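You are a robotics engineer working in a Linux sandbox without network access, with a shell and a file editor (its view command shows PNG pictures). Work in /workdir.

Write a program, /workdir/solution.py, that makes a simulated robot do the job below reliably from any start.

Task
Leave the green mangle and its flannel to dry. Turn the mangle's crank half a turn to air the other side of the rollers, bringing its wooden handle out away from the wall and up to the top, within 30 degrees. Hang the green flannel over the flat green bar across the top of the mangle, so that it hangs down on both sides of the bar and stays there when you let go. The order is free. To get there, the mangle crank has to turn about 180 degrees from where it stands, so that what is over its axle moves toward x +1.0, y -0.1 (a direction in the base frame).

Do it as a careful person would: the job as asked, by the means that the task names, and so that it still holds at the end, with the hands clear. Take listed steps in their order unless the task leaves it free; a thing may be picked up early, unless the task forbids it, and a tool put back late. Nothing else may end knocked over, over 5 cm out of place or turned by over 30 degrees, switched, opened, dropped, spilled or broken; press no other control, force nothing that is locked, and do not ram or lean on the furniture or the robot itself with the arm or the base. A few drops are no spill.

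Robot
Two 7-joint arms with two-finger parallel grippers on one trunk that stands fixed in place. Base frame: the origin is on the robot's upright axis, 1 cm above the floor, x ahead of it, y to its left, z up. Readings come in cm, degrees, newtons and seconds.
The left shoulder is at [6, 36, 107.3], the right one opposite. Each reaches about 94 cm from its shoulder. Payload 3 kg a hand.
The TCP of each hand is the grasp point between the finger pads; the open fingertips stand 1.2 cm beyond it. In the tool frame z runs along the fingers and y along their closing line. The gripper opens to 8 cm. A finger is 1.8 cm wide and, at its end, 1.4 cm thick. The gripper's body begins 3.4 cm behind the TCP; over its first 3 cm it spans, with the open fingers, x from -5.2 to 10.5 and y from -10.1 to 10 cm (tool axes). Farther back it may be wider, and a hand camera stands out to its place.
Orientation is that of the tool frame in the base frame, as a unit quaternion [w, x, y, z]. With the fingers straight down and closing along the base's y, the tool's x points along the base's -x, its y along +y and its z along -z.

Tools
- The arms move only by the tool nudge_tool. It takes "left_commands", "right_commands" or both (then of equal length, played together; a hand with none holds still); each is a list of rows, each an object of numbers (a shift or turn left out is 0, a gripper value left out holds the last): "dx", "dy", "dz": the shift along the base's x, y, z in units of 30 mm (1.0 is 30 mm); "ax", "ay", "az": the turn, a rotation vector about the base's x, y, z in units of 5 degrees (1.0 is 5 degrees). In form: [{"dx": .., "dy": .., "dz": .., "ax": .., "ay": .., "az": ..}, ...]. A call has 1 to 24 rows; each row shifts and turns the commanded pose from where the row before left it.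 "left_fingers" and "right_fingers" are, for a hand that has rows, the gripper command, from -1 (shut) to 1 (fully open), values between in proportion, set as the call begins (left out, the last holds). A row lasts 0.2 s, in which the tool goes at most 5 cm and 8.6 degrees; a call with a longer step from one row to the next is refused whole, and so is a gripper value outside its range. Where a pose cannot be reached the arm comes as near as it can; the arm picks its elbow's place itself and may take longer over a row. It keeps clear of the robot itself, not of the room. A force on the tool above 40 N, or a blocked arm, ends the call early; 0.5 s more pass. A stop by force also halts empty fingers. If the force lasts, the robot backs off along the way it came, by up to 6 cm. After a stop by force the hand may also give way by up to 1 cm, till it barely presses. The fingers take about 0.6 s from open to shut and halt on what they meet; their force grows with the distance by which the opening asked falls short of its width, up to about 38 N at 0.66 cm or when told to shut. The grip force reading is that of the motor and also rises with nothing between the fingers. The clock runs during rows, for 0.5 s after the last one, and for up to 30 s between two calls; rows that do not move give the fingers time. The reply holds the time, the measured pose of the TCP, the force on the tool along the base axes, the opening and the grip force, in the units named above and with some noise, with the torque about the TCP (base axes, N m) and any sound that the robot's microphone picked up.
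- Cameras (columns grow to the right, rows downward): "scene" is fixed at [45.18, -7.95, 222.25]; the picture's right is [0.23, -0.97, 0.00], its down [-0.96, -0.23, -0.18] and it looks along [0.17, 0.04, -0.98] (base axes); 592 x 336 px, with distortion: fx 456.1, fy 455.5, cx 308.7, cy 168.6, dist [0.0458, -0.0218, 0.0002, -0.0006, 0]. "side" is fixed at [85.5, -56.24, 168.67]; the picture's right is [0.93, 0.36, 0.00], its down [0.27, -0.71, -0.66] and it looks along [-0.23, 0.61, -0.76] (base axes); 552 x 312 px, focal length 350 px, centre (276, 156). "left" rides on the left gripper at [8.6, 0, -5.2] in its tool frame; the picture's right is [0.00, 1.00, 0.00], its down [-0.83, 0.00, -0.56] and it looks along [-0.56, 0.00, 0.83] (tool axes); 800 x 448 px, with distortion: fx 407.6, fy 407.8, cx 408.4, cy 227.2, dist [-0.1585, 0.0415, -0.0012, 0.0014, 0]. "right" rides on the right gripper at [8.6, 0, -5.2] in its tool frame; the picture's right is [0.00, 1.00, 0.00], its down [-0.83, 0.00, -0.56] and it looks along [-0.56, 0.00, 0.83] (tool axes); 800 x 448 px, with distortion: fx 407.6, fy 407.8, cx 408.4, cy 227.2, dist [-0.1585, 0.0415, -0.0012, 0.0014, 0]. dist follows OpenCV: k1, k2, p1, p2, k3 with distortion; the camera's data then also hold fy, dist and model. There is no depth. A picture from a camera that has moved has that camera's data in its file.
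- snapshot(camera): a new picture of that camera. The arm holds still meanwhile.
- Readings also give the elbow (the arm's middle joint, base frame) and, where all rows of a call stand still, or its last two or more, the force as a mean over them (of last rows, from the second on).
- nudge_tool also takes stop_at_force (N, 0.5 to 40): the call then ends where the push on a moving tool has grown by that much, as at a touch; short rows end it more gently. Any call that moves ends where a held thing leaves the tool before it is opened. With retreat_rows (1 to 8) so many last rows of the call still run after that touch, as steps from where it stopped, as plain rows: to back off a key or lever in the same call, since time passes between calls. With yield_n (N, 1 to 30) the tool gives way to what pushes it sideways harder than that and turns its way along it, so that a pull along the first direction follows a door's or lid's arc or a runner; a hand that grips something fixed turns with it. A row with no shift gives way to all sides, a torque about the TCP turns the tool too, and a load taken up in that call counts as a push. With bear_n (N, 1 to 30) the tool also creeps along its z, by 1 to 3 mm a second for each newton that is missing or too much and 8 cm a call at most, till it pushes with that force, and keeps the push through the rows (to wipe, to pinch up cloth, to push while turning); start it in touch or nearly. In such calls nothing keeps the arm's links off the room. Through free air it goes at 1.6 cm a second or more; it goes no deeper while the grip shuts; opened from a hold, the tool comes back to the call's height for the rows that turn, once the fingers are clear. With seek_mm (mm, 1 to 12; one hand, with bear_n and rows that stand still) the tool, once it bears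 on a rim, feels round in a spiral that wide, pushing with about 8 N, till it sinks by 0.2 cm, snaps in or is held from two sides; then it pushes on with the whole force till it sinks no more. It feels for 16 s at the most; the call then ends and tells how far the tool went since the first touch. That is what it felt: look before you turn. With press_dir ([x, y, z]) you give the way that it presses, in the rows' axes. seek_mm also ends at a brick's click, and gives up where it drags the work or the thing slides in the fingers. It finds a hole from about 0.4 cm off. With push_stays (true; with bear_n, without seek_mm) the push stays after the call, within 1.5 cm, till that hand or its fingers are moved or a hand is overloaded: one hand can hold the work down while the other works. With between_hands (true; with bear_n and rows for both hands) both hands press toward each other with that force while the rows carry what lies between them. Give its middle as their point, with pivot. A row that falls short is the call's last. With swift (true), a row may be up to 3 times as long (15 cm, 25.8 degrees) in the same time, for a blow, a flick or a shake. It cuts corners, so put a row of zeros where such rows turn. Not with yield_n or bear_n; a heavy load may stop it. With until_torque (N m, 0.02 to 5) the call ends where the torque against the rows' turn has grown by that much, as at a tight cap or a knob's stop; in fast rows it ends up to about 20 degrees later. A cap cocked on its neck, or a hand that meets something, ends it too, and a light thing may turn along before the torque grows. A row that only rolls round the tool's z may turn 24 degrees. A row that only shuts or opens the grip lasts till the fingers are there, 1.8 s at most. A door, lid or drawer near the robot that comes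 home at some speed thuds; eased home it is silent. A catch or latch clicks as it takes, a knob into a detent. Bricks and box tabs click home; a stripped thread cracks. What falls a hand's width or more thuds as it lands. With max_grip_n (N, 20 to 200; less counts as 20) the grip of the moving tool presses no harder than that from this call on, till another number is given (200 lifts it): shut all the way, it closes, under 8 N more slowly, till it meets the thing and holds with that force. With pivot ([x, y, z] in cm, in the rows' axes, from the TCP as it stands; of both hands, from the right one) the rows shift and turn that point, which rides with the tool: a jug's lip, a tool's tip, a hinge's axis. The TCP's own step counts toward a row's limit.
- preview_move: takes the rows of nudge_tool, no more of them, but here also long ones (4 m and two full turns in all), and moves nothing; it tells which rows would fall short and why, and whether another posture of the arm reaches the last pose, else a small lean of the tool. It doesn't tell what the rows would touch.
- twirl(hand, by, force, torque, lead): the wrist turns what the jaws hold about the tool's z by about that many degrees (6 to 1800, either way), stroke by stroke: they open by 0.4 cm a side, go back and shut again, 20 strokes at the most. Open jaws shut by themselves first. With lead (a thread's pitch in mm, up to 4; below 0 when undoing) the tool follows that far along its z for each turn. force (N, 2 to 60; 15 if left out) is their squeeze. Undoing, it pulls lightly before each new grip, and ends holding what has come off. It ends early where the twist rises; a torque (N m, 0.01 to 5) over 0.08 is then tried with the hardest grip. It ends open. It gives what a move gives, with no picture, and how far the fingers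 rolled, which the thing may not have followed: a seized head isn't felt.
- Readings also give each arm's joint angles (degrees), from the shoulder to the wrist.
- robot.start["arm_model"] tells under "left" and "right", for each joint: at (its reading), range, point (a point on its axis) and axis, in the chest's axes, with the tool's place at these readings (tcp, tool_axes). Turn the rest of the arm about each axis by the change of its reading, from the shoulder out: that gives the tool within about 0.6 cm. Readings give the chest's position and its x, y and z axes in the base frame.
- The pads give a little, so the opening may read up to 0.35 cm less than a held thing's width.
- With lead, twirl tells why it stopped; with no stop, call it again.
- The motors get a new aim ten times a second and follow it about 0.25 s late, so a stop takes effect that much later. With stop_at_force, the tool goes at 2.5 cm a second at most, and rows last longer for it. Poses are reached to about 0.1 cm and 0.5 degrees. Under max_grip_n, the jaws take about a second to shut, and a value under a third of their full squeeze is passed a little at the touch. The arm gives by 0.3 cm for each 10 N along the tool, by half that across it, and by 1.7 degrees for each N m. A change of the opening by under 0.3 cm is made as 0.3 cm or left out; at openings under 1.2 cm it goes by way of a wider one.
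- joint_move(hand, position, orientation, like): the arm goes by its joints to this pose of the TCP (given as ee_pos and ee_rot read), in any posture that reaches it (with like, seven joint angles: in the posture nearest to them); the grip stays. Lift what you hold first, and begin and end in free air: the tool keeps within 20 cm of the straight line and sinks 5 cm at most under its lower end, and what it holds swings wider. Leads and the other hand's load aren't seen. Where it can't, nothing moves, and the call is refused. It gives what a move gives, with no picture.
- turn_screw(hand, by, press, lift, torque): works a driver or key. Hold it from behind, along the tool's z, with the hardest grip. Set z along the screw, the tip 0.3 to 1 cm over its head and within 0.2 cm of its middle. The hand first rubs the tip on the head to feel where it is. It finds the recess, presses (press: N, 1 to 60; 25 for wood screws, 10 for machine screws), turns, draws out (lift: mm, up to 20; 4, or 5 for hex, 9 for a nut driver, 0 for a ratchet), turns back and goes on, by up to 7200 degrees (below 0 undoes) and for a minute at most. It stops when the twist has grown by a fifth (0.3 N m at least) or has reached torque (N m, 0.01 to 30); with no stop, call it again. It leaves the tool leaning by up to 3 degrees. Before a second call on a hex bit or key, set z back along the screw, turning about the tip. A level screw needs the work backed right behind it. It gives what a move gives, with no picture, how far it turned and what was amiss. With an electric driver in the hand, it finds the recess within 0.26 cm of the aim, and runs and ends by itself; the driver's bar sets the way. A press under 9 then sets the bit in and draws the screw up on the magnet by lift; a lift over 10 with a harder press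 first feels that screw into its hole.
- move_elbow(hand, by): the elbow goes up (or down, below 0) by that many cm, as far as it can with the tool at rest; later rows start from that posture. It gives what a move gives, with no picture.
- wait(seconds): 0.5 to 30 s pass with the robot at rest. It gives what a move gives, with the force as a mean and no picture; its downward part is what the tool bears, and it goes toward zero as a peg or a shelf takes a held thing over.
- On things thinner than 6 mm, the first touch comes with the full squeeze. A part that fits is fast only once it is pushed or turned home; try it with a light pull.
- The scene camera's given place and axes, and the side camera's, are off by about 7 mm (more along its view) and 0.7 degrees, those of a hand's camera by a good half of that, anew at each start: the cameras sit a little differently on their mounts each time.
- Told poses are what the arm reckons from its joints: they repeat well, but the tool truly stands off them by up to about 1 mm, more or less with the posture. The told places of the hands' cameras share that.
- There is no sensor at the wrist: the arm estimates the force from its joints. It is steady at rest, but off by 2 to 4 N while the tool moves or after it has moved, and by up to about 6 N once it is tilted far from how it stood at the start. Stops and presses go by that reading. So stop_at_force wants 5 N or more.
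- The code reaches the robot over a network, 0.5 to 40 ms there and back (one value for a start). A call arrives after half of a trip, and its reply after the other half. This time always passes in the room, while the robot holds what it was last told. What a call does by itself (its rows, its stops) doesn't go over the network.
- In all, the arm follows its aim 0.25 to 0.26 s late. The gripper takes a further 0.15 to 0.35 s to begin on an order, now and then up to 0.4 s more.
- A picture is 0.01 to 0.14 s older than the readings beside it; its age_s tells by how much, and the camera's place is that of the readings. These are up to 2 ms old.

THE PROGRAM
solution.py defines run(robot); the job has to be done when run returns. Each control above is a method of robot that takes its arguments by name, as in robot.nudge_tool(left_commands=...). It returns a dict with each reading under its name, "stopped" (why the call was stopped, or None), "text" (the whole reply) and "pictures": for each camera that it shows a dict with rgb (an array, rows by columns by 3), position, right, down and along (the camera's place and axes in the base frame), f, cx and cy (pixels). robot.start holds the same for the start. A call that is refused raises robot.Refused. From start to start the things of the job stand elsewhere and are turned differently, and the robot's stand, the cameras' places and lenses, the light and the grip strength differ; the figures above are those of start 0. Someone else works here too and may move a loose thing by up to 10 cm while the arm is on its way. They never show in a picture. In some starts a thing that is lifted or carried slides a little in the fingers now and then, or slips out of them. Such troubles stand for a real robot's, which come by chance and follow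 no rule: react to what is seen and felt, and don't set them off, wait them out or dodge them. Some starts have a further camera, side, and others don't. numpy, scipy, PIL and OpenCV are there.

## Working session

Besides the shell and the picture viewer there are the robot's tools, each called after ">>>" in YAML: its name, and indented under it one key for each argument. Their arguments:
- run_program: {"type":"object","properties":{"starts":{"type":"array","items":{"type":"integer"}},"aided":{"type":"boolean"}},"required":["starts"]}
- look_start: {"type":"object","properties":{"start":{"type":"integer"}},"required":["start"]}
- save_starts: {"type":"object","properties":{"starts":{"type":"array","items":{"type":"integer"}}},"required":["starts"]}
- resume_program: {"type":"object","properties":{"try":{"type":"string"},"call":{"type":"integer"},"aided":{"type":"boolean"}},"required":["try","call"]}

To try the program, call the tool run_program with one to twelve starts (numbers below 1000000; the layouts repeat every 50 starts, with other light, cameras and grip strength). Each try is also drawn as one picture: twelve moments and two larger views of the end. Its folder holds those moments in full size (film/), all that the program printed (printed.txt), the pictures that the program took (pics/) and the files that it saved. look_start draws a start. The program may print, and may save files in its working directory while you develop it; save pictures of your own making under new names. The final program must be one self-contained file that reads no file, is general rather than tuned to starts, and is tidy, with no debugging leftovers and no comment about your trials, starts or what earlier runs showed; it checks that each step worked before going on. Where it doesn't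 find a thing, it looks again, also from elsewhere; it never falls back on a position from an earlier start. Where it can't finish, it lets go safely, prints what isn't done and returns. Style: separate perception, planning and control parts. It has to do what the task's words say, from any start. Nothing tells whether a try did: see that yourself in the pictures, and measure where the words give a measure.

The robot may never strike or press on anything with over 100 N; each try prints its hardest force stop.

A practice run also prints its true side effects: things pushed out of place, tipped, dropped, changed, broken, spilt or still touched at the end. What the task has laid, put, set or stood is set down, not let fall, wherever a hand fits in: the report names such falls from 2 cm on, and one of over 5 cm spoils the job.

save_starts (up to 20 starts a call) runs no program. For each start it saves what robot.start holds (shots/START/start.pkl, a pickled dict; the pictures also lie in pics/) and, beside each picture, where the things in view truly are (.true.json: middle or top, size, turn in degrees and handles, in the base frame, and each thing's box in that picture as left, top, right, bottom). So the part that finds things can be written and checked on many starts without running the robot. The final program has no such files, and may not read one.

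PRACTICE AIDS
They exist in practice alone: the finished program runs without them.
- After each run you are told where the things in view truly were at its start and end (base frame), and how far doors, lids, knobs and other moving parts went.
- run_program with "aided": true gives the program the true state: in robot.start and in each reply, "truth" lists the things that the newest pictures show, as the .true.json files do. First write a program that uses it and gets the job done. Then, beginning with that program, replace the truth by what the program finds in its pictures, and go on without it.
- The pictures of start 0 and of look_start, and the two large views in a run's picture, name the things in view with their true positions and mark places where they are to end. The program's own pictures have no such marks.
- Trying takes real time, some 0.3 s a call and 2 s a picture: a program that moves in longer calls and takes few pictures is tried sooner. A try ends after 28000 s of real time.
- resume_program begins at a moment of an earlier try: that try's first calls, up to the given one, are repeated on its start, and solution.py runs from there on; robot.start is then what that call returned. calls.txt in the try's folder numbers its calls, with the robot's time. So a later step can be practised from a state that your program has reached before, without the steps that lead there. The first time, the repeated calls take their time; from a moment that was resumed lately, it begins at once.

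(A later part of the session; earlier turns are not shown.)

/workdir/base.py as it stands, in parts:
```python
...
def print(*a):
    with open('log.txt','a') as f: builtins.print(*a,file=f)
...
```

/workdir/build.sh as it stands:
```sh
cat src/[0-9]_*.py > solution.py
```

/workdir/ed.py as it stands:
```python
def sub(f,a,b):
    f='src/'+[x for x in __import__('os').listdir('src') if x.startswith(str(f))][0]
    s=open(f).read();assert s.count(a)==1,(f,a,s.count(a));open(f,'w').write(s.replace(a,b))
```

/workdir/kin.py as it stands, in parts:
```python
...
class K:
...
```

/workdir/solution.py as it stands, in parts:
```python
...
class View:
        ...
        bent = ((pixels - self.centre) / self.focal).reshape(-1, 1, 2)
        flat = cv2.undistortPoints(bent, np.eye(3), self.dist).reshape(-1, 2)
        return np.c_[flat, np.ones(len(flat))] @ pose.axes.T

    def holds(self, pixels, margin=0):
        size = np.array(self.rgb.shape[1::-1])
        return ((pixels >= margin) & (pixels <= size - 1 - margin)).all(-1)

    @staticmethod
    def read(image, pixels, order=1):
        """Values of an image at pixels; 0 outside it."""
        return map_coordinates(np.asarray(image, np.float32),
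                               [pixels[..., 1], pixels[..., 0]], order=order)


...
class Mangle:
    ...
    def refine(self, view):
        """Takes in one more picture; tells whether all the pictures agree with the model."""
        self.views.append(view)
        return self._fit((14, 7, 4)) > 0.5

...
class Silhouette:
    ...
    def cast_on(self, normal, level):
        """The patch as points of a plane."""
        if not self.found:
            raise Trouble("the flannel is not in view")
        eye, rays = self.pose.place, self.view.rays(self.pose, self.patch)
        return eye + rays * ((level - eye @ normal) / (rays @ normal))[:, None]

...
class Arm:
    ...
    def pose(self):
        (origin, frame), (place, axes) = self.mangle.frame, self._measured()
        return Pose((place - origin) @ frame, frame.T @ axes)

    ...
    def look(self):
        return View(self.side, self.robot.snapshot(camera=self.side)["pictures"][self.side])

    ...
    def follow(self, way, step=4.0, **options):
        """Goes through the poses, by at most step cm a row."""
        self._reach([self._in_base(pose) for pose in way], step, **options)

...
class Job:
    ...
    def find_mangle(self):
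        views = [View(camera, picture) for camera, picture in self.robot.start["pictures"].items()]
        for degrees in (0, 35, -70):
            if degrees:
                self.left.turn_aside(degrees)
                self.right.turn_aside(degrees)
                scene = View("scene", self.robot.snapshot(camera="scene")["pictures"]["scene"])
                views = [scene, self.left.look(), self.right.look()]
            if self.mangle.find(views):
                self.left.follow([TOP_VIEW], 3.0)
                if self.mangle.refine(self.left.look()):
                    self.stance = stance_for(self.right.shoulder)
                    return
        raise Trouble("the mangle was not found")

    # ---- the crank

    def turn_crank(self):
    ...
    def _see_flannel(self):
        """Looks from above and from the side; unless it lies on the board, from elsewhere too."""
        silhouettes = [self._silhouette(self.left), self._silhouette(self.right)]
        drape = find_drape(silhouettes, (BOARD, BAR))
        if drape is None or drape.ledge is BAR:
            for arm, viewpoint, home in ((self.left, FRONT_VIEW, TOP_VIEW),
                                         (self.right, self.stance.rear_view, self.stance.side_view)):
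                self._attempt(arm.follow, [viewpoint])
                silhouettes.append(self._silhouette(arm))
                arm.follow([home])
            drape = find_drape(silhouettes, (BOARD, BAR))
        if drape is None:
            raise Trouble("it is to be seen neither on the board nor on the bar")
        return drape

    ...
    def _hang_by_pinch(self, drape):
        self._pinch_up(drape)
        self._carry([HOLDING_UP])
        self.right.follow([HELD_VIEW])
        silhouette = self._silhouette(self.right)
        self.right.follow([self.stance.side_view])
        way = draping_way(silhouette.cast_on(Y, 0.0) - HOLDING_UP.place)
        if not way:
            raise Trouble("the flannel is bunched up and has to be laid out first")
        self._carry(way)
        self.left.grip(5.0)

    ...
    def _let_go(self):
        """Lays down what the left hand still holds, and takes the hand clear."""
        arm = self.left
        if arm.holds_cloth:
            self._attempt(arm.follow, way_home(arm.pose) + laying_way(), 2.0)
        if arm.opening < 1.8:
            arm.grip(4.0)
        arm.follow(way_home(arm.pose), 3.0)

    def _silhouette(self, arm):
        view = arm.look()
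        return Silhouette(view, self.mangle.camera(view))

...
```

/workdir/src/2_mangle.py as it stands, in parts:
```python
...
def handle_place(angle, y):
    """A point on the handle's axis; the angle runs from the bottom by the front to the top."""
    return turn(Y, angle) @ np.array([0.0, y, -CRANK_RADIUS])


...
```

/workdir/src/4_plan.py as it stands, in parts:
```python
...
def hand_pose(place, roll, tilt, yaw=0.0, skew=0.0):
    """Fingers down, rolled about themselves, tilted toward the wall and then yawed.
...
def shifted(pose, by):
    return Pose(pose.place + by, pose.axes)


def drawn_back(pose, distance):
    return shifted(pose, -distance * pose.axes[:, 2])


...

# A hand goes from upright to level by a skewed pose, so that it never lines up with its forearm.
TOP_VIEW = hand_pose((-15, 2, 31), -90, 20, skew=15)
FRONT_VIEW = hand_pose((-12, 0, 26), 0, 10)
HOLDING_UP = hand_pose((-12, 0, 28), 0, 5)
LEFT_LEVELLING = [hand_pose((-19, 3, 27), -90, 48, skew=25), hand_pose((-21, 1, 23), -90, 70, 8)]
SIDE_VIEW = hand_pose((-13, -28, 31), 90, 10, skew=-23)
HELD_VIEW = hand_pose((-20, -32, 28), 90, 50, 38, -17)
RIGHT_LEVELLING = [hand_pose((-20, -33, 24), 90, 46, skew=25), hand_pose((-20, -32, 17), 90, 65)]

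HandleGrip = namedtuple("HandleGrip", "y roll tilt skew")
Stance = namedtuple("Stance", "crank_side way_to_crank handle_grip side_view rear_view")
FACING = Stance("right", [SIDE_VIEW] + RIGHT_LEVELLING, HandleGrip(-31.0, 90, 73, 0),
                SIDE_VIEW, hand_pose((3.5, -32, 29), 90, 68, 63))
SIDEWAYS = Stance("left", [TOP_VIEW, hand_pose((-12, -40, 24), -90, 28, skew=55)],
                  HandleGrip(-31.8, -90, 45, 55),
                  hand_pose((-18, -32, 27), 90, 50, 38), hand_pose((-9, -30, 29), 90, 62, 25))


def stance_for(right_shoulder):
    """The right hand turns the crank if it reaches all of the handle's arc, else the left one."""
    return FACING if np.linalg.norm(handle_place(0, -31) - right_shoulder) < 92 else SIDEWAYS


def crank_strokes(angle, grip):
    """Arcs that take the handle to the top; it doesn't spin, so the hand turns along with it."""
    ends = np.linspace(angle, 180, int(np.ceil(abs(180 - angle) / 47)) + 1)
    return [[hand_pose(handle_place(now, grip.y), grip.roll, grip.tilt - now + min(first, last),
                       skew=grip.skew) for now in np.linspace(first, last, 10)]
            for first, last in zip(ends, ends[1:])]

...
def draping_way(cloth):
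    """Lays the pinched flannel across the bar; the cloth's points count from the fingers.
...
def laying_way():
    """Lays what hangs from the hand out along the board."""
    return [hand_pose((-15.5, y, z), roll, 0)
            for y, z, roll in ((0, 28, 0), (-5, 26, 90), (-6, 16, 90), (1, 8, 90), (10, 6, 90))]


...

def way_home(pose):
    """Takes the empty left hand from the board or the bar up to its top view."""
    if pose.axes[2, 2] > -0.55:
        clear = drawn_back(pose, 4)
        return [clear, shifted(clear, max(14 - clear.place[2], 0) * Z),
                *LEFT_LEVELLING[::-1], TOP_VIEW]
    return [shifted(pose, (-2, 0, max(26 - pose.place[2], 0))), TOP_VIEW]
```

>>> run_program:
  starts: [3,10,12,14,16,28,402]
  aided: true

```text
start 3: the program ran to its end; ended at 181 s after 99 calls; force stops 0; side effects: none; picture: runs/026_start3/film.png
truly, at the start (base frame, cm): mangle crank middle [72.6, 9.6, 88.5], turned to 0.0 degrees (shut 0.0, open 360.0); green flannel middle [56.9, 12.0, 92.1], its own corners [[47.7, 4.5, 88.3], [67.0, 3.8, 92.5], [67.7, 18.8, 92.5], [47.3, 19.4, 89.8]], 100% lying open; cotton pads pack middle [65.0, 57.3, 124.1], turned -89.0 degrees; cotton pads pack middle [70.6, 57.4, 124.1], turned -90.0 degrees; mangle top roller middle [72.6, 11.9, 95.8], turned to 0.0 degrees (shut 0.0, open 360.0); cotton pads pack middle [76.1, 57.3, 124.1], turned -91.0 degrees
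truly, at the end (base frame, cm): mangle crank middle [72.6, 9.6, 90.3], turned to 178.8 degrees (shut 0.0, open 360.0); green flannel middle [72.5, 13.6, 102.8], its own corners [[67.7, 5.6, 99.4], [76.3, 6.4, 97.8], [76.2, 20.5, 98.2], [67.3, 20.4, 99.3]], 53% lying open; mangle top roller middle [72.6, 11.9, 95.8], turned to 178.8 degrees (shut 0.0, open 360.0); cotton pads pack middle [65.0, 57.3, 124.1], turned -89.0 degrees
truly, parts that move: mangle crank turns from 0 (shut) to 360 (open) degrees: 0 at the start, 0 to 178.8 on the way, 178.8 at the end; mangle top roller turns from 0 (shut) to 360 (open) degrees: 0 at the start, 0 to 178.8 on the way, 178.8 at the end; spin dryer lid turns from 0 (shut) to 100 (open) degrees: -0 at the start, -0 to -0 on the way, -0 at the end; spin dryer switch turns from 0 (shut) to 20 (open) degrees: -0 at the start, -0 to -0 on the way, -0 at the end; mini lotion bottle flip top turns from 0 (shut) to 150 (open) degrees: -0 at the start, -0 to -0 on the way, -0 at the end; mini lotion bottle flip top turns from 0 (shut) to 150 (open) degrees: -0 at the start, -0 to -0 on the way, -0 at the end; mini lotion bottle flip top turns from 0 (shut) to 150 (open) degrees: -0 at the start, -0 to -0 on the way, -0 at the end; mini lotion bottle flip top turns from 0 (shut) to 150 (open) degrees: -0 at the start, -0 to -0 on the way, -0 at the end
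The crank's handle is at the top.
Looking again: injected slip
The flannel is hung over the bar.

start 10: the program ran to its end; ended at 134 s after 71 calls; force stops 0; side effects: none; picture: runs/026_start10/film.png
truly, at the start (base frame, cm): mangle crank middle [72.9, 19.1, 88.6], turned to 0.0 degrees (shut 0.0, open 360.0); green flannel middle [57.0, 19.9, 92.1], its own corners [[48.6, 11.6, 88.4], [67.9, 12.9, 92.5], [67.1, 27.8, 92.5], [46.7, 26.3, 89.8]], 100% lying open; mangle top roller middle [72.6, 21.4, 95.8], turned to 0.0 degrees (shut 0.0, open 360.0); cotton pads pack middle [60.5, 65.8, 124.1], turned -83.0 degrees
truly, at the end (base frame, cm): mangle crank middle [72.8, 19.1, 90.3], turned to 177.6 degrees (shut 0.0, open 360.0); green flannel middle [71.5, 20.6, 104.1], its own corners [[65.3, 22.8, 95.1], [71.9, 18.0, 105.7], [81.7, 22.5, 101.8], [70.2, 16.8, 101.1]], 40% lying open; mangle top roller middle [72.6, 21.4, 95.8], turned to 177.6 degrees (shut 0.0, open 360.0); cotton pads pack middle [60.5, 65.8, 124.1], turned -83.0 degrees
truly, parts that move: mangle crank turns from 0 (shut) to 360 (open) degrees: 0 at the start, 0 to 177.6 on the way, 177.6 at the end; mangle top roller turns from 0 (shut) to 360 (open) degrees: 0 at the start, 0 to 177.6 on the way, 177.6 at the end; spin dryer lid turns from 0 (shut) to 100 (open) degrees: -0 at the start, -0 to -0 on the way, -0 at the end; spin dryer switch turns from 0 (shut) to 20 (open) degrees: -0 at the start, -0 to -0 on the way, -0 at the end; mini lotion bottle flip top turns from 0 (shut) to 150 (open) degrees: -0 at the start, -0 to -0 on the way, -0 at the end; mini lotion bottle flip top turns from 0 (shut) to 150 (open) degrees: -0 at the start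, -0 to -0 on the way, -0 at the end; mini lotion bottle flip top turns from 0 (shut) to 150 (open) degrees: -0 at the start, -0 to -0 on the way, -0 at the end; mini lotion bottle flip top turns from 0 (shut) to 150 (open) degrees: -0 at the start, -0 to -0 on the way, -0 at the end
The crank's handle is at the top.
Looking again: injected slip
The flannel is hung over the bar.

start 12: the program ran to its end; ended at 173 s after 92 calls; force stops 0; side effects: none; picture: runs/026_start12/film.png
truly, at the start (base frame, cm): mangle crank middle [70.7, 8.6, 88.1], turned to 0.0 degrees (shut 0.0, open 360.0); green flannel middle [55.2, 12.0, 91.6], its own corners [[45.6, 5.2, 87.9], [64.8, 3.2, 92.0], [66.5, 18.1, 92.0], [46.1, 20.0, 89.3]], 100% lying open; cotton pads pack middle [66.2, 56.7, 123.6], turned -92.0 degrees
truly, at the end (base frame, cm): mangle crank middle [70.7, 8.6, 89.8], turned to 180.2 degrees (shut 0.0, open 360.0); green flannel middle [70.2, 10.9, 103.0], its own corners [[67.1, 3.1, 96.9], [75.6, 5.3, 99.8], [71.5, 13.2, 105.5], [66.8, 17.7, 96.1]], 49% lying open; mangle top roller middle [70.9, 10.9, 95.4], turned to 180.2 degrees (shut 0.0, open 360.0); cotton pads pack middle [66.2, 56.7, 123.6], turned -92.0 degrees
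truly, parts that move: mangle crank turns from 0 (shut) to 360 (open) degrees: 0 at the start, 0 to 180.2 on the way, 180.2 at the end; mangle top roller turns from 0 (shut) to 360 (open) degrees: 0 at the start, 0 to 180.2 on the way, 180.2 at the end; spin dryer lid turns from 0 (shut) to 100 (open) degrees: -0 at the start, -0 to -0 on the way, -0 at the end; spin dryer switch turns from 0 (shut) to 20 (open) degrees: -0 at the start, -0 to -0 on the way, -0 at the end; mini lotion bottle flip top turns from 0 (shut) to 150 (open) degrees: -0 at the start, -0 to -0 on the way, -0 at the end; mini lotion bottle flip top turns from 0 (shut) to 150 (open) degrees: -0 at the start, -0 to -0 on the way, -0 at the end; mini lotion bottle flip top turns from 0 (shut) to 150 (open) degrees: -0 at the start, -0 to -0 on the way, -0 at the end
The crank's handle is at the top.
Looking again: injected slip
The flannel is hung over the bar.

start 14: the program ran to its end; ended at 206 s after 104 calls; force stops 0; side effects: none; picture: runs/026_start14/film.png
truly, at the start (base frame, cm): mangle crank middle [70.4, 7.5, 87.9], turned to 0.0 degrees (shut 0.0, open 360.0); green flannel middle [54.7, 10.0, 91.4], its own corners [[45.5, 2.6, 87.7], [64.8, 1.8, 91.9], [65.5, 16.8, 91.9], [45.1, 17.4, 89.2]], 100% lying open; mangle top roller middle [70.4, 9.8, 95.2], turned to 0.0 degrees (shut 0.0, open 360.0); cotton pads crate middle [71.3, 59.8, 122.0], turned -90.0 degrees
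truly, at the end (base frame, cm): mangle crank middle [70.4, 7.5, 89.7], turned to 177.5 degrees (shut 0.0, open 360.0); green flannel middle [69.4, 9.1, 103.2], its own corners [[63.6, 14.0, 94.9], [73.5, 4.5, 105.1], [79.2, 8.2, 102.6], [67.4, 1.8, 98.6]], 45% lying open; mangle top roller middle [70.4, 9.8, 95.2], turned to 177.5 degrees (shut 0.0, open 360.0)
truly, parts that move: mangle crank turns from 0 (shut) to 360 (open) degrees: 0 at the start, 0 to 177.5 on the way, 177.5 at the end; mangle top roller turns from 0 (shut) to 360 (open) degrees: 0 at the start, 0 to 177.5 on the way, 177.5 at the end; spin dryer lid turns from 0 (shut) to 100 (open) degrees: -0 at the start, -0 to -0 on the way, -0 at the end; spin dryer switch turns from 0 (shut) to 20 (open) degrees: -0 at the start, -0 to -0 on the way, -0 at the end; mini lotion bottle flip top turns from 0 (shut) to 150 (open) degrees: -0 at the start, -0 to -0 on the way, -0 at the end; mini lotion bottle flip top turns from 0 (shut) to 150 (open) degrees: -0 at the start, -0 to -0 on the way, -0 at the end; mini lotion bottle flip top turns from 0 (shut) to 150 (open) degrees: -0 at the start, -0 to -0 on the way, -0 at the end; mini lotion bottle flip top turns from 0 (shut) to 150 (open) degrees: -0 at the start, -0 to -0 on the way, -0 at the end
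The crank's handle is at the top.
Looking again: injected slip
Looking again: the flannel is bunched up and has to be laid out first
The flannel is hung over the bar.

start 16: the program ran to its end; ended at 412 s after 195 calls; force stops 0; side effects: none; picture: runs/026_start16/film.png
truly, at the start (base frame, cm): mangle crank middle [70.2, 22.2, 88.7], turned to 0.0 degrees (shut 0.0, open 360.0); green flannel middle [54.3, 23.0, 92.2], its own corners [[45.9, 14.7, 88.5], [65.2, 15.9, 92.7], [64.4, 30.9, 92.7], [44.0, 29.4, 89.9]], 100% lying open; mangle top roller middle [70.0, 24.4, 96.0], turned to 0.0 degrees (shut 0.0, open 360.0); kitchen roll middle [92.1, 24.4, 157.1], turned -88.0 degrees; toilet roll middle [92.5, 8.3, 150.5], turned -78.0 degrees
truly, at the end (base frame, cm): mangle crank middle [70.2, 22.2, 90.4], turned to 178.2 degrees (shut 0.0, open 360.0); green flannel middle [68.5, 23.8, 103.6], its own corners [[76.2, 28.1, 100.6], [66.8, 27.1, 97.6], [63.5, 26.2, 96.2], [72.0, 15.8, 105.9]], 44% lying open; mangle top roller middle [70.0, 24.4, 96.0], turned to 178.2 degrees (shut 0.0, open 360.0)
truly, parts that move: mangle crank turns from 0 (shut) to 360 (open) degrees: 0 at the start, 0 to 178.2 on the way, 178.2 at the end; mangle top roller turns from 0 (shut) to 360 (open) degrees: 0 at the start, 0 to 178.2 on the way, 178.2 at the end; spin dryer lid turns from 0 (shut) to 100 (open) degrees: -0 at the start, -0 to -0 on the way, -0 at the end; spin dryer switch turns from 0 (shut) to 20 (open) degrees: -0 at the start, -0 to -0 on the way, -0 at the end; mini lotion bottle flip top turns from 0 (shut) to 150 (open) degrees: -0 at the start, -0 to -0 on the way, -0 at the end; mini lotion bottle flip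 top turns from 0 (shut) to 150 (open) degrees: -0 at the start, -0 to -0 on the way, -0 at the end; mini lotion bottle flip top turns from 0 (shut) to 150 (open) degrees: -0 at the start, -0 to -0 on the way, -0 at the end; mini lotion bottle flip top turns from 0 (shut) to 150 (open) degrees: -0 at the start, -0 to -0 on the way, -0 at the end
The crank's handle is at the top.
Looking again: injected slip
Looking again: the flannel is bunched up and has to be laid out first
Looking again: the flannel is bunched up and has to be laid out first
Looking again: the flannel is not between the fingers
Looking again: the flannel is not between the fingers
Looking again: the flannel is bunched up and has to be laid out first
Looking again: the flannel is bunched up and has to be laid out first
The flannel is hung over the bar.

start 28: the program ran to its end; ended at 304 s after 145 calls; force stops 0; side effects: none; picture: runs/026_start28/film.png
truly, at the start (base frame, cm): mangle crank middle [74.1, -2.5, 87.3], turned to 0.0 degrees (shut 0.0, open 360.0); green flannel middle [58.8, 1.7, 90.8], its own corners [[48.8, -4.5, 87.1], [67.9, -7.5, 91.2], [70.3, 7.3, 91.2], [50.1, 10.3, 88.5]], 100% lying open; cotton pads pack middle [72.2, 45.7, 122.8], turned -95.0 degrees
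truly, at the end (base frame, cm): mangle crank middle [74.1, -2.5, 89.0], turned to 179.5 degrees (shut 0.0, open 360.0); green flannel middle [73.5, 0.3, 103.2], its own corners [[66.3, -1.2, 95.3], [75.1, 2.1, 104.4], [82.2, -1.2, 99.0], [73.2, 2.3, 104.5]], 40% lying open; mangle top roller middle [74.3, -0.3, 94.5], turned to 179.5 degrees (shut 0.0, open 360.0); cotton pads pack middle [72.2, 45.7, 122.8], turned -95.0 degrees
truly, parts that move: mangle crank turns from 0 (shut) to 360 (open) degrees: 0 at the start, 0 to 179.5 on the way, 179.5 at the end; mangle top roller turns from 0 (shut) to 360 (open) degrees: 0 at the start, 0 to 179.5 on the way, 179.5 at the end; spin dryer lid turns from 0 (shut) to 100 (open) degrees: -0 at the start, -0 to -0 on the way, -0 at the end; spin dryer switch turns from 0 (shut) to 20 (open) degrees: -0 at the start, -0 to -0 on the way, -0 at the end; mini lotion bottle flip top turns from 0 (shut) to 150 (open) degrees: -0 at the start, -0 to -0 on the way, -0 at the end; mini lotion bottle flip top turns from 0 (shut) to 150 (open) degrees: -0 at the start, -0 to -0 on the way, -0 at the end; mini lotion bottle flip top turns from 0 (shut) to 150 (open) degrees: -0 at the start, -0 to -0 on the way, -0 at the end; mini lotion bottle flip top turns from 0 (shut) to 150 (open) degrees: -0 at the start, -0 to -0 on the way, -0 at the end
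The crank's handle is at the top.
Looking again: injected slip
Looking again: the flannel is bunched up and has to be laid out first
Looking again: the flannel is bunched up and has to be laid out first
Looking again: the flannel is bunched up and has to be laid out first
Looking again: the flannel is bunched up and has to be laid out first
The flannel is hung over the bar.

start 402: the program ran to its end; ended at 11 s after 4 calls; force stops 0; side effects: none; picture: runs/026_start402/film.png
truly, at the start (base frame, cm): mangle crank middle [35.5, 63.7, 87.5], turned to 0.0 degrees (shut 0.0, open 360.0); green flannel middle [23.9, 53.0, 91.0], its own corners [[23.9, 41.1, 87.3], [36.5, 55.8, 91.5], [25.2, 65.7, 91.5], [12.0, 50.1, 88.7]], 100% lying open; mangle top roller middle [33.7, 65.1, 94.8], turned to 0.0 degrees (shut 0.0, open 360.0); toilet roll middle [61.0, 69.9, 149.3], turned -33.0 degrees
truly, at the end (base frame, cm): mangle crank middle [35.5, 63.7, 87.5], turned to 0.0 degrees (shut 0.0, open 360.0); green flannel middle [23.9, 53.0, 91.0], its own corners [[23.9, 41.1, 87.3], [36.5, 55.8, 91.5], [25.2, 65.7, 91.5], [12.0, 50.1, 88.7]], 100% lying open; mangle top roller middle [33.7, 65.1, 94.8], turned to 0.0 degrees (shut 0.0, open 360.0); cotton pads pack middle [-6.5, 87.6, 120.9], turned -37.0 degrees; cotton pads pack middle [-6.5, 87.5, 123.1], turned -37.0 degrees
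truly, parts that move: mangle crank turns from 0 (shut) to 360 (open) degrees: 0 at the start, 0 to 0 on the way, 0 at the end; mangle top roller turns from 0 (shut) to 360 (open) degrees: 0 at the start, 0 to 0 on the way, 0 at the end
The crank's handle is not at the top: stopped in row 1 (left hand): the arm was blocked (forearm on something outside); the commanded pose is now the measured one.
The flannel is not hung over the bar: the right hand fell short of its aim.
```

```bash
cd /workdir && cut -c1-260 runs/026_start402/log.txt; for r in 025_start252 024_start202 023_start102 023_start352; do echo $r; grep "^N" runs/$r/log.txt | head -2 | cut -c1-140; done; python - <<'E'
from kin import *
for n in (102,202,252,352,402,452,552):
    for side in ('left','right'):
        k=K(n,side);print(n,side,k.at,k.tcp,k.P[0],round(np.degrees(np.arctan2(-k.T[1,0],-k.T[0,0]))))
E
```

```text
  M 0.89 [34.   64.87 88.42 51.88]
N left t 4.3 p [-14.94   1.99  30.91] F [ 1.6 -0.6  1.2] w 7.99 q [-8, -71, -12, 155, -35, 91, -50] 
  T crank 0.0 err [ 0.01 -0.38  0.02] 0.12
  T flannel [-15.6   0.2   2.6] [[-24.9, -7.2, -1.1], [-5.6, -8.0, 3.1], [-4.8, 7.0, 3.1], [-25.2, 7.8, 0.3]] top 3.6
  T crank 0.0 err [ 0.01 -0.38  0.02] 0.12
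  T flannel [-15.6   0.2   2.6] [[-24.9, -7.2, -1.1], [-5.6, -8.0, 3.1], [-4.8, 7.0, 3.1], [-25.2, 7.8, 0.3]] top 3.6
  M 0.87 [33.78 64.86 88.66 52.23]
N left t 6.9 p [-14.88   2.02  30.81] F [0.8 2.  0.3] w 7.99 q [57, -94, -24, 148, -56, 137, -11] ['the left forearm leant on something, up to 47 N', 'stopped in row 1 (left hand): the arm was blocked (forearm on something outside); the commanded pose is now t
N right t 10.7 p [-26.96 -38.78  30.85] F [-0.3  0.1 -1.6] w 7.99 q [84, 49, -80, 65, 84, 112, 119] ['right hand out of reach, approached as far as the arm can: row 13 (row 13: joint 7 at its end (1 is at the shoulder); short by 0.9 cm and 6.0 degrees)', 'the 
025_start252
N left t 4.1 p [-14.99   2.02  31.01] F [0.4 0.8 0.7] w 7.99 q [-11, -71, -11, 155, -35, 89, -53] 
N left t 7.4 p [-12.03 -40.    23.85] F [ 2.2  0.2 -0.3] w 7.99 q [-1, 24, 26, 86, -42, 124, -2] 
024_start202
N left t 3.9 p [-14.99   1.97  30.95] F [ 1.1 -0.6 -1. ] w 8.0 q [-21, -70, -7, 156, -29, 83, -59] 
N left t 8.3 p [-12.   -39.98  23.97] F [-0.2  0.2 -0.4] w 8.0 q [-104, -66, 89, 89, 8, 108, -48] 
023_start102
N left t 4.7 p [-14.98   2.03  30.91] F [0.1 0.6 1.7] w 8.0 q [-17, -72, -8, 156, -31, 86, -57] 
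N left t 8.9 p [-11.93 -39.96  23.93] F [-0.4  1.2  1. ] w 8.0 q [-104, -48, 101, 91, -6, 107, -35] 
023_start352
N left t 4.6 p [-14.97   1.99  30.95] F [-2.3 -0.2 -0.3] w 8.0 q [-15, -72, -9, 158, -32, 85, -55] 
N left t 9.3 p [-12.03 -40.11  23.85] F [-2.8  1.1 -0.1] w 8.0 q [-104, -75, 83, 90, 15, 109, -54] 
102 left [-20.1 -27.5  -6.5 108.   -3.1  99.5 -26.4] [ -4.6 -10.7  44.5] [-40.    3.7  19. ] -52
102 right [37.9  4.9  4.9 81.9 -0.4 93.2 42.8] [-39.7 -50.1  39.5] [-96.5 -40.8  19. ] -52
202 left [-23.7 -29.1  -3.7 121.6  -1.9  87.4 -26.9] [ -3.7 -11.7  35.8] [-40.    3.7  18.3] -52
202 right [46.4  2.   5.6 82.2 -0.2 95.8 51.9] [-41.  -40.7  41. ] [-96.5 -40.8  18.3] -52
252 left [-10.9 -35.8  -4.2 126.5  -2.5  89.3 -14.2] [-10.8 -16.5  36.1] [-40.    3.7  18.6] -52
252 right [36.1  1.5  4.7 87.1 -0.1 91.4 40.8] [-41.5 -51.6  38.4] [-96.5 -40.8  18.6] -52
352 left [-15.8 -18.9  -4.1 103.1  -1.4  95.7 -19.9] [ -2.3 -18.6  43. ] [-40.    3.8  19.1] -52
352 right [46.2 -0.8  4.9 90.2  0.1 90.6 51. ] [-41.7 -41.5  38.8] [-96.6 -40.8  19.1] -52
402 left [ -6.6 -31.1  -5.5 120.8  -2.8  90.1 -11.2] [ -9.8 -19.5  37.8] [-40.    3.7  18.9] -52
402 right [41.7  8.2  4.3 83.4 -0.6 88.4 46. ] [-36.8 -47.2  35.5] [-96.6 -40.8  18.9] -52
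452 left [ -5.9 -42.1  -7.6 121.9  -5.2 100.  -12.4] [-14.3 -12.7  41.9] [-40.    3.7  19. ] -52
452 right [ 45.    0.6   4.7  79.2  -0.1 100.3  49.7] [-42.9 -42.8  44.7] [-96.6 -40.8  19. ] -52
552 left [  5.6 -47.1  -6.6 123.7  -5.  103.1   0.1] [-20.6 -15.3  42.8] [-40.    3.7  19.2] -52
552 right [41.5  8.   4.8 86.2 -0.6 85.8 46.3] [-36.6 -47.   34.1] [-96.5 -40.8  19.2] -52
```

View /workdir/runs/026_start402/film.png

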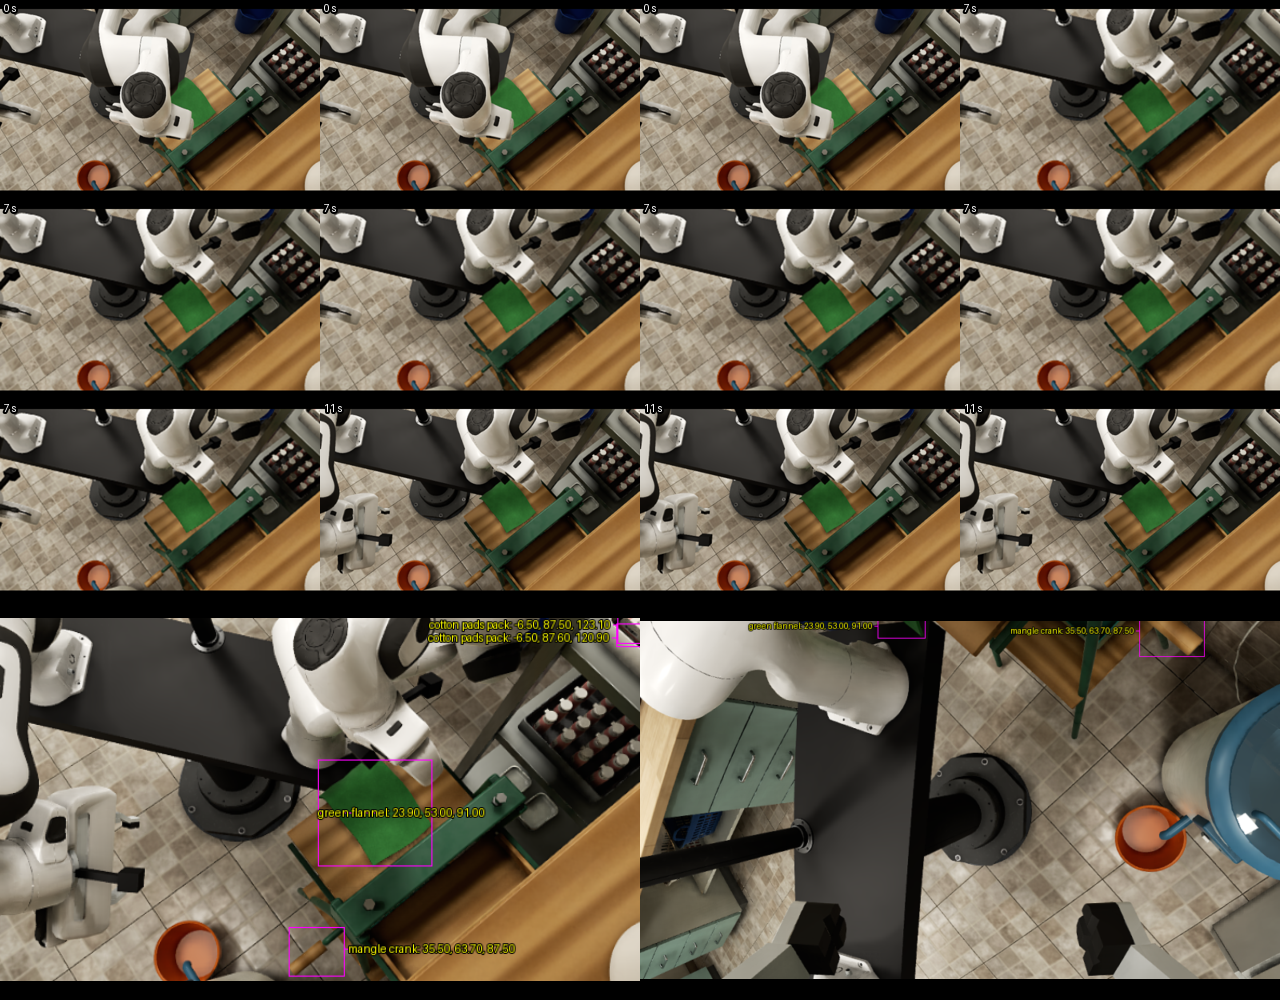

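```bash
cd /workdir && for r in 024_start202 025_start252; do echo $r; grep "^N" runs/$r/log.txt | sed -E 's/ F \[[^]]*\]//' | cut -c1-200 | awk 'NR<=6 || NR>=16' | tail -n 28; done; python -c "
from kin import *
print(K(102,'left').lim.tolist(),K(102,'right').lim.tolist())"; grep -h "^N" runs/02[2-6]*/log.txt | grep -o "\['.*" | cut -c1-150 | sed -E 's/[0-9.]+/#/g' | sort | uniq -c | sort -rn | head
```

```text
024_start202
N left t 12.1 p [ -3.26 -39.23 -10.36] w 8.0 q [-119, -85, 117, 89, 15, 80, -15] 
N left t 13.2 p [ -3.23 -39.18 -10.43] w 5.59 q [-119, -85, 117, 89, 15, 80, -15] 
N left t 14.8 p [  0.47 -31.8  -14.05] w 5.59 q [-121, -84, 121, 100, 13, 67, -14] 
N left t 35.0 p [ -9.99 -31.76   9.57] w 2.71 q [-109, -56, 104, 107, 11, 98, -59] 
N left t 36.5 p [ -9.98 -31.76   9.59] w 4.6 q [-109, -56, 104, 107, 11, 98, -59] 
N left t 38.3 p [ -9.86 -31.77   9.6 ] w 4.6 q [-93, -74, 96, 119, 11, 81, -29] 
N left t 39.9 p [ -9.89 -31.78   9.63] w 2.81 q [-93, -74, 96, 119, 11, 81, -29] 
N left t 42.5 p [ -0.14 -31.78  13.72] w 2.81 q [-124, -64, 100, 91, 13, 102, -70] 
N left t 44.2 p [ -0.14 -31.78  13.72] w 5.59 q [-124, -64, 100, 91, 13, 102, -70] 
N left t 46.0 p [-12.01 -39.93  23.93] w 5.59 q [-104, -72, 85, 89, 12, 109, -52] 
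N left t 46.7 p [-12.01 -39.97  23.91] w 5.59 q [-105, -72, 85, 89, 12, 109, -52] 
N left t 50.5 p [-15.01   2.    30.91] w 5.59 q [-68, -76, 20, 157, 7, 76, -95] 
N right t 55.8 p [-18.01 -32.12  26.97] w 8.0 q [26, 29, 38, 89, 23, 27, -144] 
N left t 59.0 p [-14.96   1.99  30.91] w 4.99 q [-68, -76, 20, 157, 6, 76, -95] 
N left t 63.1 p [-9.59  0.6   8.7 ] w 4.99 q [-95, -56, 54, 165, 47, 66, -30] 
N left t 65.8 p [-9.6   0.64  4.47] w 4.99 q [-96, -49, 60, 167, 52, 57, -31] ["stopped in row 6 (left hand): the force on the tool changed by as much as was asked; the commanded pose now lies on the 
N left t 69.1 p [-9.54  0.61  4.41] w 0.51 q [-96, -49, 60, 167, 52, 56, -31] 
N left t 70.7 p [-10.6    0.54  12.7 ] w 0.48 q [-93, -61, 47, 163, 41, 73, -28] 
N left t 73.0 p [-12.03   0.03  27.87] w 0.48 q [-94, -67, 31, 148, 30, 91, -26] 
N right t 73.8 p [-17.98 -32.16  26.92] w 8.0 q [25, 29, 38, 89, 23, 27, -144] 
N right t 74.6 p [-17.98 -32.16  26.92] w 8.0 q [25, 29, 38, 89, 23, 27, -144] 
N left t 77.6 p [ 4.62  0.04 19.79] w 0.48 q [-102, -48, 54, 151, 57, 44, -35] 
N left t 78.8 p [ 4.62  0.02 19.81] w 4.97 q [-102, -48, 54, 151, 57, 44, -35] 
N left t 82.3 p [-15.01   2.    30.92] w 4.97 q [-73, -78, 22, 157, 11, 77, -100] 
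N left t 86.6 p [-11.98  -0.03  25.86] w 4.97 q [-98, -76, 34, 154, 39, 90, -32] 
N left t 89.7 p [-15.     2.02  30.87] w 4.97 q [-73, -78, 22, 156, 11, 77, -100] 
N right t 91.0 p [ -9.03 -30.17  28.93] w 8.0 q [41, 44, 27, 67, 16, 14, -129] 
N right t 92.4 p [-18.01 -32.08  26.96] w 8.0 q [25, 29, 38, 89, 23, 27, -144] 
025_start252
N left t 45.2 p [-11.94 -39.94  23.91] w 5.59 q [2, 24, 22, 86, -41, 123, -3] 
N left t 45.9 p [-12.   -39.95  23.96] w 5.59 q [2, 24, 22, 86, -41, 124, -3] 
N left t 49.5 p [-15.08   2.03  31.01] w 5.59 q [-10, -71, -12, 154, -35, 89, -52] 
N right t 54.6 p [-17.95 -32.03  27.07] w 7.99 q [24, 30, 39, 88, 21, 27, -142] 
N left t 57.6 p [-15.06   2.    31.  ] w 5.0 q [-10, -71, -11, 154, -35, 90, -52] 
N left t 61.7 p [-9.65  0.44  8.78] w 5.0 q [-32, -37, -16, 168, -12, 49, 15] 
N left t 64.4 p [-9.62  0.44  4.59] w 5.0 q [-32, -30, -17, 170, -13, 39, 15] ["stopped in row 6 (left hand): the force on the tool changed by as much as was asked; the commanded pose now lies on the 
N left t 67.7 p [-9.63  0.43  4.57] w 0.49 q [-32, -30, -17, 171, -13, 39, 15] 
N left t 69.2 p [-10.61   0.56  12.68] w 0.46 q [-32, -44, -14, 166, -11, 58, 15] 
N left t 71.5 p [-12.04  -0.02  27.88] w 0.46 q [-31, -55, -8, 150, -8, 80, 16] 
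N right t 72.6 p [-19.98 -31.97  28.01] w 7.99 q [16, 34, 47, 82, 27, 46, -150] 
N right t 73.9 p [-17.93 -32.    27.04] w 7.99 q [24, 30, 40, 88, 20, 27, -141] 
N left t 76.6 p [ 3.69  0.   19.92] w 0.46 q [-35, -32, -13, 156, -19, 28, 18] 
N left t 77.7 p [ 3.7  -0.01 19.9 ] w 5.05 q [-35, -32, -13, 156, -19, 28, 18] 
N left t 81.3 p [-15.03   2.05  30.89] w 5.05 q [-15, -70, -9, 155, -32, 86, -55] 
N left t 85.5 p [-12.01  -0.02  25.88] w 5.05 q [-37, -59, -4, 157, -6, 72, 13] 
N left t 88.5 p [-15.     2.06  30.92] w 5.05 q [-15, -71, -9, 155, -32, 87, -55] 
N right t 89.6 p [ -9.   -30.07  29.09] w 7.99 q [41, 45, 28, 66, 13, 15, -126] 
N right t 90.9 p [-18.   -32.    27.04] w 7.99 q [24, 30, 40, 89, 20, 26, -141] 
N left t 94.1 p [-15.03   2.04  30.91] w 4.35 q [-15, -71, -9, 155, -32, 87, -55] 
N left t 97.4 p [-1.31  1.18 21.8 ] w 4.35 q [-36, -45, -13, 163, -20, 33, 18] 
N left t 99.8 p [-1.26  1.13 18.35] w 4.35 q [-38, -42, -13, 167, -22, 26, 19] ["stopped in row 5 (left hand): the force on the tool changed by as much as was asked; the commanded pose now lies on the
N left t 101.9 p [ 1.61  1.09 18.26] w 4.35 q [-37, -35, -13, 162, -22, 23, 19] 
N left t 105.4 p [-15.07   2.04  30.89] w 4.35 q [-15, -70, -9, 155, -32, 87, -55] 
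N left t 109.6 p [-12.01  -0.    25.87] w 4.35 q [-37, -59, -5, 157, -6, 73, 13] 
N left t 112.5 p [-15.09   2.    30.94] w 4.35 q [-14, -70, -9, 155, -32, 87, -55] 
N right t 113.6 p [ -8.99 -29.96  29.03] w 7.99 q [41, 45, 28, 66, 12, 14, -126] 
N right t 114.9 p [-18.01 -31.92  26.99] w 7.99 q [24, 30, 40, 89, 20, 26, -142] 
[[-164.0, 164.0], [-99.0, 99.0], [-164.0, 164.0], [6.0, 174.0], [-164.0, 164.0], [-33.0, 179.0], [-209.0, 119.0]] [[-164.0, 164.0], [-99.0, 99.0], [-164.0, 164.0], [6.0, 174.0], [-164.0, 164.0], [-33.0, 179.0], [-209.0, 119.0]]
      5 ['left hand out of reach, approached as far as the arm can: row # (row #: joint #, # at its end (# is at the shoulder); short by # cm and # degree
      2 ['stopped in row # (left hand): the held thing left the tool; the commanded pose is now the measured one']
      1 ['the left forearm leant on something, up to # N', 'stopped in row # (left hand): the arm was blocked (forearm on something outside); the commanded p
      1 ['right hand out of reach, approached as far as the arm can: row # (row #: joint # at its end (# is at the shoulder); short by # cm and # degree
      1 ['left hand out of reach, approached as far as the arm can: row # (row #: the arm would meet the other arm; short by # cm and # degrees)', "stoppe
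```

```bash
cd /workdir && grep -H "out of reach" runs/02[2-6]*/log.txt | sed -E 's/ F \[[^]]*\]//; s/out of reach, approached as far as the arm can//' | cut -c1-330; python - <<'E'
from kin import *
import glob,os
d=[]
for n in sorted(int(os.path.basename(f)) for f in glob.glob('shots/*')):
    k=K(n,'right');d.append((round(np.linalg.norm(k.P[0]-S.handle_place(0,-31)),1),n))
d.sort();print(d[:3],d[-14:])
E
```

```text
runs/022_start102/log.txt:N left t 157.1 p [-13.89   8.5    4.69] w 5.6 q [-109, -64, 61, 173, 58, 68, -51] ['left hand : row 6 (row 6: the arm would meet the other arm; short by 0.9 cm and 0.0 degrees)', "stopped in row 6 (left hand): the force on the tool changed by as much as was asked; the commanded pose now lies on the row'
runs/022_start102/log.txt:N left t 217.6 p [-16.85   0.54   7.92] w 5.6 q [-99, -99, 64, 174, 64, 102, -42] ['left hand : row 2 (row 2: joint 2, 4 at its end (1 is at the shoulder); short by 1.0 cm and 0.0 degrees)']
runs/022_start102/log.txt:N left t 228.7 p [-17.08   0.55   8.46] w 5.6 q [-100, -99, 62, 174, 63, 102, -42] ['left hand : row 1 (row 1: joint 2, 4 at its end (1 is at the shoulder); short by 0.5 cm and 0.0 degrees)']
runs/022_start102/log.txt:N left t 229.6 p [-17.38   0.51  11.39] w 5.6 q [-99, -95, 54, 172, 55, 100, -40] ["left hand : row 2 (row 2: the arm would meet the robot's body; short by 2.9 cm and 0.0 degrees)"]
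runs/022_start352/log.txt:N left t 228.7 p [-15.96   2.81   6.8 ] w 5.63 q [-106, -99, 68, 174, 69, 101, -49] ['left hand : row 3 (row 3: joint 2, 4 at its end (1 is at the shoulder); short by 0.8 cm and 0.0 degrees)']
runs/022_start352/log.txt:N left t 240.9 p [-15.64   2.63   6.15] w 5.63 q [-106, -99, 70, 174, 71, 101, -48] ['left hand : row 4 (row 4: joint 2, 4 at its end (1 is at the shoulder); short by 1.0 cm and 0.0 degrees)']
runs/022_start352/log.txt:N left t 253.5 p [-15.47   2.47   5.43] w 5.63 q [-105, -99, 72, 174, 73, 101, -48] ['left hand : row 5 (row 5: joint 2, 4 at its end (1 is at the shoulder); short by 1.0 cm and 0.0 degrees)', "stopped in row 6 (left hand): the force on the tool changed by as much as was asked; the commanded pose now li
runs/026_start402/log.txt:N right t 10.7 p [-26.96 -38.78  30.85] w 7.99 q [84, 49, -80, 65, 84, 112, 119] ['right hand : row 13 (row 13: joint 7 at its end (1 is at the shoulder); short by 0.9 cm and 6.0 degrees)', 'the left forearm leant on something, up to 12 N']
[(np.float64(72.0), 27), (np.float64(72.1), 77), (np.float64(72.4), 162)] [(np.float64(84.9), 54), (np.float64(85.0), 32), (np.float64(85.1), 4), (np.float64(85.2), 132), (np.float64(85.3), 34), (np.float64(85.3), 134), (np.float64(85.4), 84), (np.float64(102.3), 202), (np.float64(102.4), 252), (np.float64(102.5), 102), (np.float64(102.5), 352), (np.float64(102.5), 402), (np.float64(102.5), 452), (np.float64(102.6), 552)]
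```

```bash
cd /workdir && python - <<'E'
from ed import *
s=open('src/4_plan.py').read()
a=s.index('# A hand goes from upright');b=s.index('def stance_for')
s=s[:a]+'''FRONT_VIEW = hand_pose((-12, 0, 26), 0, 10)
HOLDING_UP = hand_pose((-12, 0, 28), 0, 5)
HELD_VIEW = hand_pose((-20, -32, 28), 90, 50, 38, -17)
SIDE_VIEW = hand_pose((-13, -28, 31), 90, 10, skew=-23)

# A hand goes from upright to level by a skewed pose, so that it never lines up with its forearm.
LEFT_LEVELLING = [hand_pose((-19, 3, 27), -90, 48, skew=25), hand_pose((-21, 1, 23), -90, 70, 8)]
RIGHT_LEVELLING = [hand_pose((-20, -33, 24), 90, 46, skew=25), hand_pose((-20, -32, 17), 90, 65)]

HandleGrip = namedtuple("HandleGrip", "y roll tilt skew")
Stance = namedtuple("Stance", "crank_side way_to_crank handle_grip top_view side_view rear_view")
FACING = Stance(crank_side="right",
                way_to_crank=[SIDE_VIEW] + RIGHT_LEVELLING,
                handle_grip=HandleGrip(-31.0, 90, 73, 0),
                top_view=hand_pose((-15, 2, 31), -90, 20, skew=15),
                side_view=SIDE_VIEW,
                rear_view=hand_pose((3.5, -32, 29), 90, 68, 63))
SIDEWAYS = Stance(crank_side="left",
                  way_to_crank=[hand_pose((-8, -15, 31), -90, 10, skew=35),
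                                hand_pose((-12, -40, 24), -90, 28, skew=55)],
                  handle_grip=HandleGrip(-31.8, -90, 45, 55),
                  top_view=hand_pose((-12, 0, 31), -90, 0, skew=22),
                  side_view=hand_pose((-18, -32, 27), 90, 50, 38),
                  rear_view=hand_pose((-9, -30, 29), 90, 62, 25))


'''+s[b:]
a=s.index('def way_home')
s=s[:a]+'''def way_clear(pose):
    """Takes the left hand up from the board or the bar."""
    if pose.axes[2, 2] > -0.55:
        clear = drawn_back(pose, 4)
        return [clear, shifted(clear, max(14 - clear.place[2], 0) * Z), *LEFT_LEVELLING[::-1]]
    return [shifted(pose, (-2, 0, max(26 - pose.place[2], 0)))]
'''
open('src/4_plan.py','w').write(s)
sub(6,'''                self.left.follow([TOP_VIEW], 3.0)
                if self.mangle.refine(self.left.look()):
                    self.stance = stance_for(self.right.shoulder)
                    return
''','''                self.stance = stance_for(self.right.shoulder)
                self.left.follow([self.stance.top_view], 3.0)
                if self.mangle.refine(self.left.look()):
                    self.right.follow([hand_pose(self.right.pose.place, 0, 0)])
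                    return
''')
sub(6,'''            for arm, viewpoint, home in ((self.left, FRONT_VIEW, TOP_VIEW),
                                         (self.right, self.stance.rear_view, self.stance.side_view)):
                self._attempt(arm.follow, [viewpoint])
                silhouettes.append(self._silhouette(arm))
                arm.follow([home])
''','''            silhouettes += [self._glance(self.left, FRONT_VIEW),
                            self._glance(self.right, self.stance.rear_view)]
''')
sub(6,'''        self.right.follow([HELD_VIEW])
        silhouette = self._silhouette(self.right)
        self.right.follow([self.stance.side_view])
        way = draping_way(silhouette.cast_on(Y, 0.0) - HOLDING_UP.place)
''','''        way = draping_way(self._glance(self.right, HELD_VIEW).cast_on(Y, 0.0) - HOLDING_UP.place)
''')
sub(6,'way_home(arm.pose) + laying_way()','way_clear(arm.pose) + laying_way()')
sub(6,'arm.follow(way_home(arm.pose), 3.0)','arm.follow(way_clear(arm.pose) + [self.stance.top_view], 3.0)')
sub(6,'''    @staticmethod
    def _attempt''','''    def _glance(self, arm, viewpoint):
        """The flannel's silhouette from another place; the hand comes back afterwards."""
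        home = arm.pose
        self._attempt(arm.follow, [viewpoint])
        silhouette = self._silhouette(arm)
        arm.follow([home])
        return silhouette

    @staticmethod
    def _attempt''')
E
sh build.sh; cat dbg.py >> solution.py; python -c "import solution"; grep -n TOP_VIEW solution.py
```

```text
(no output)
```

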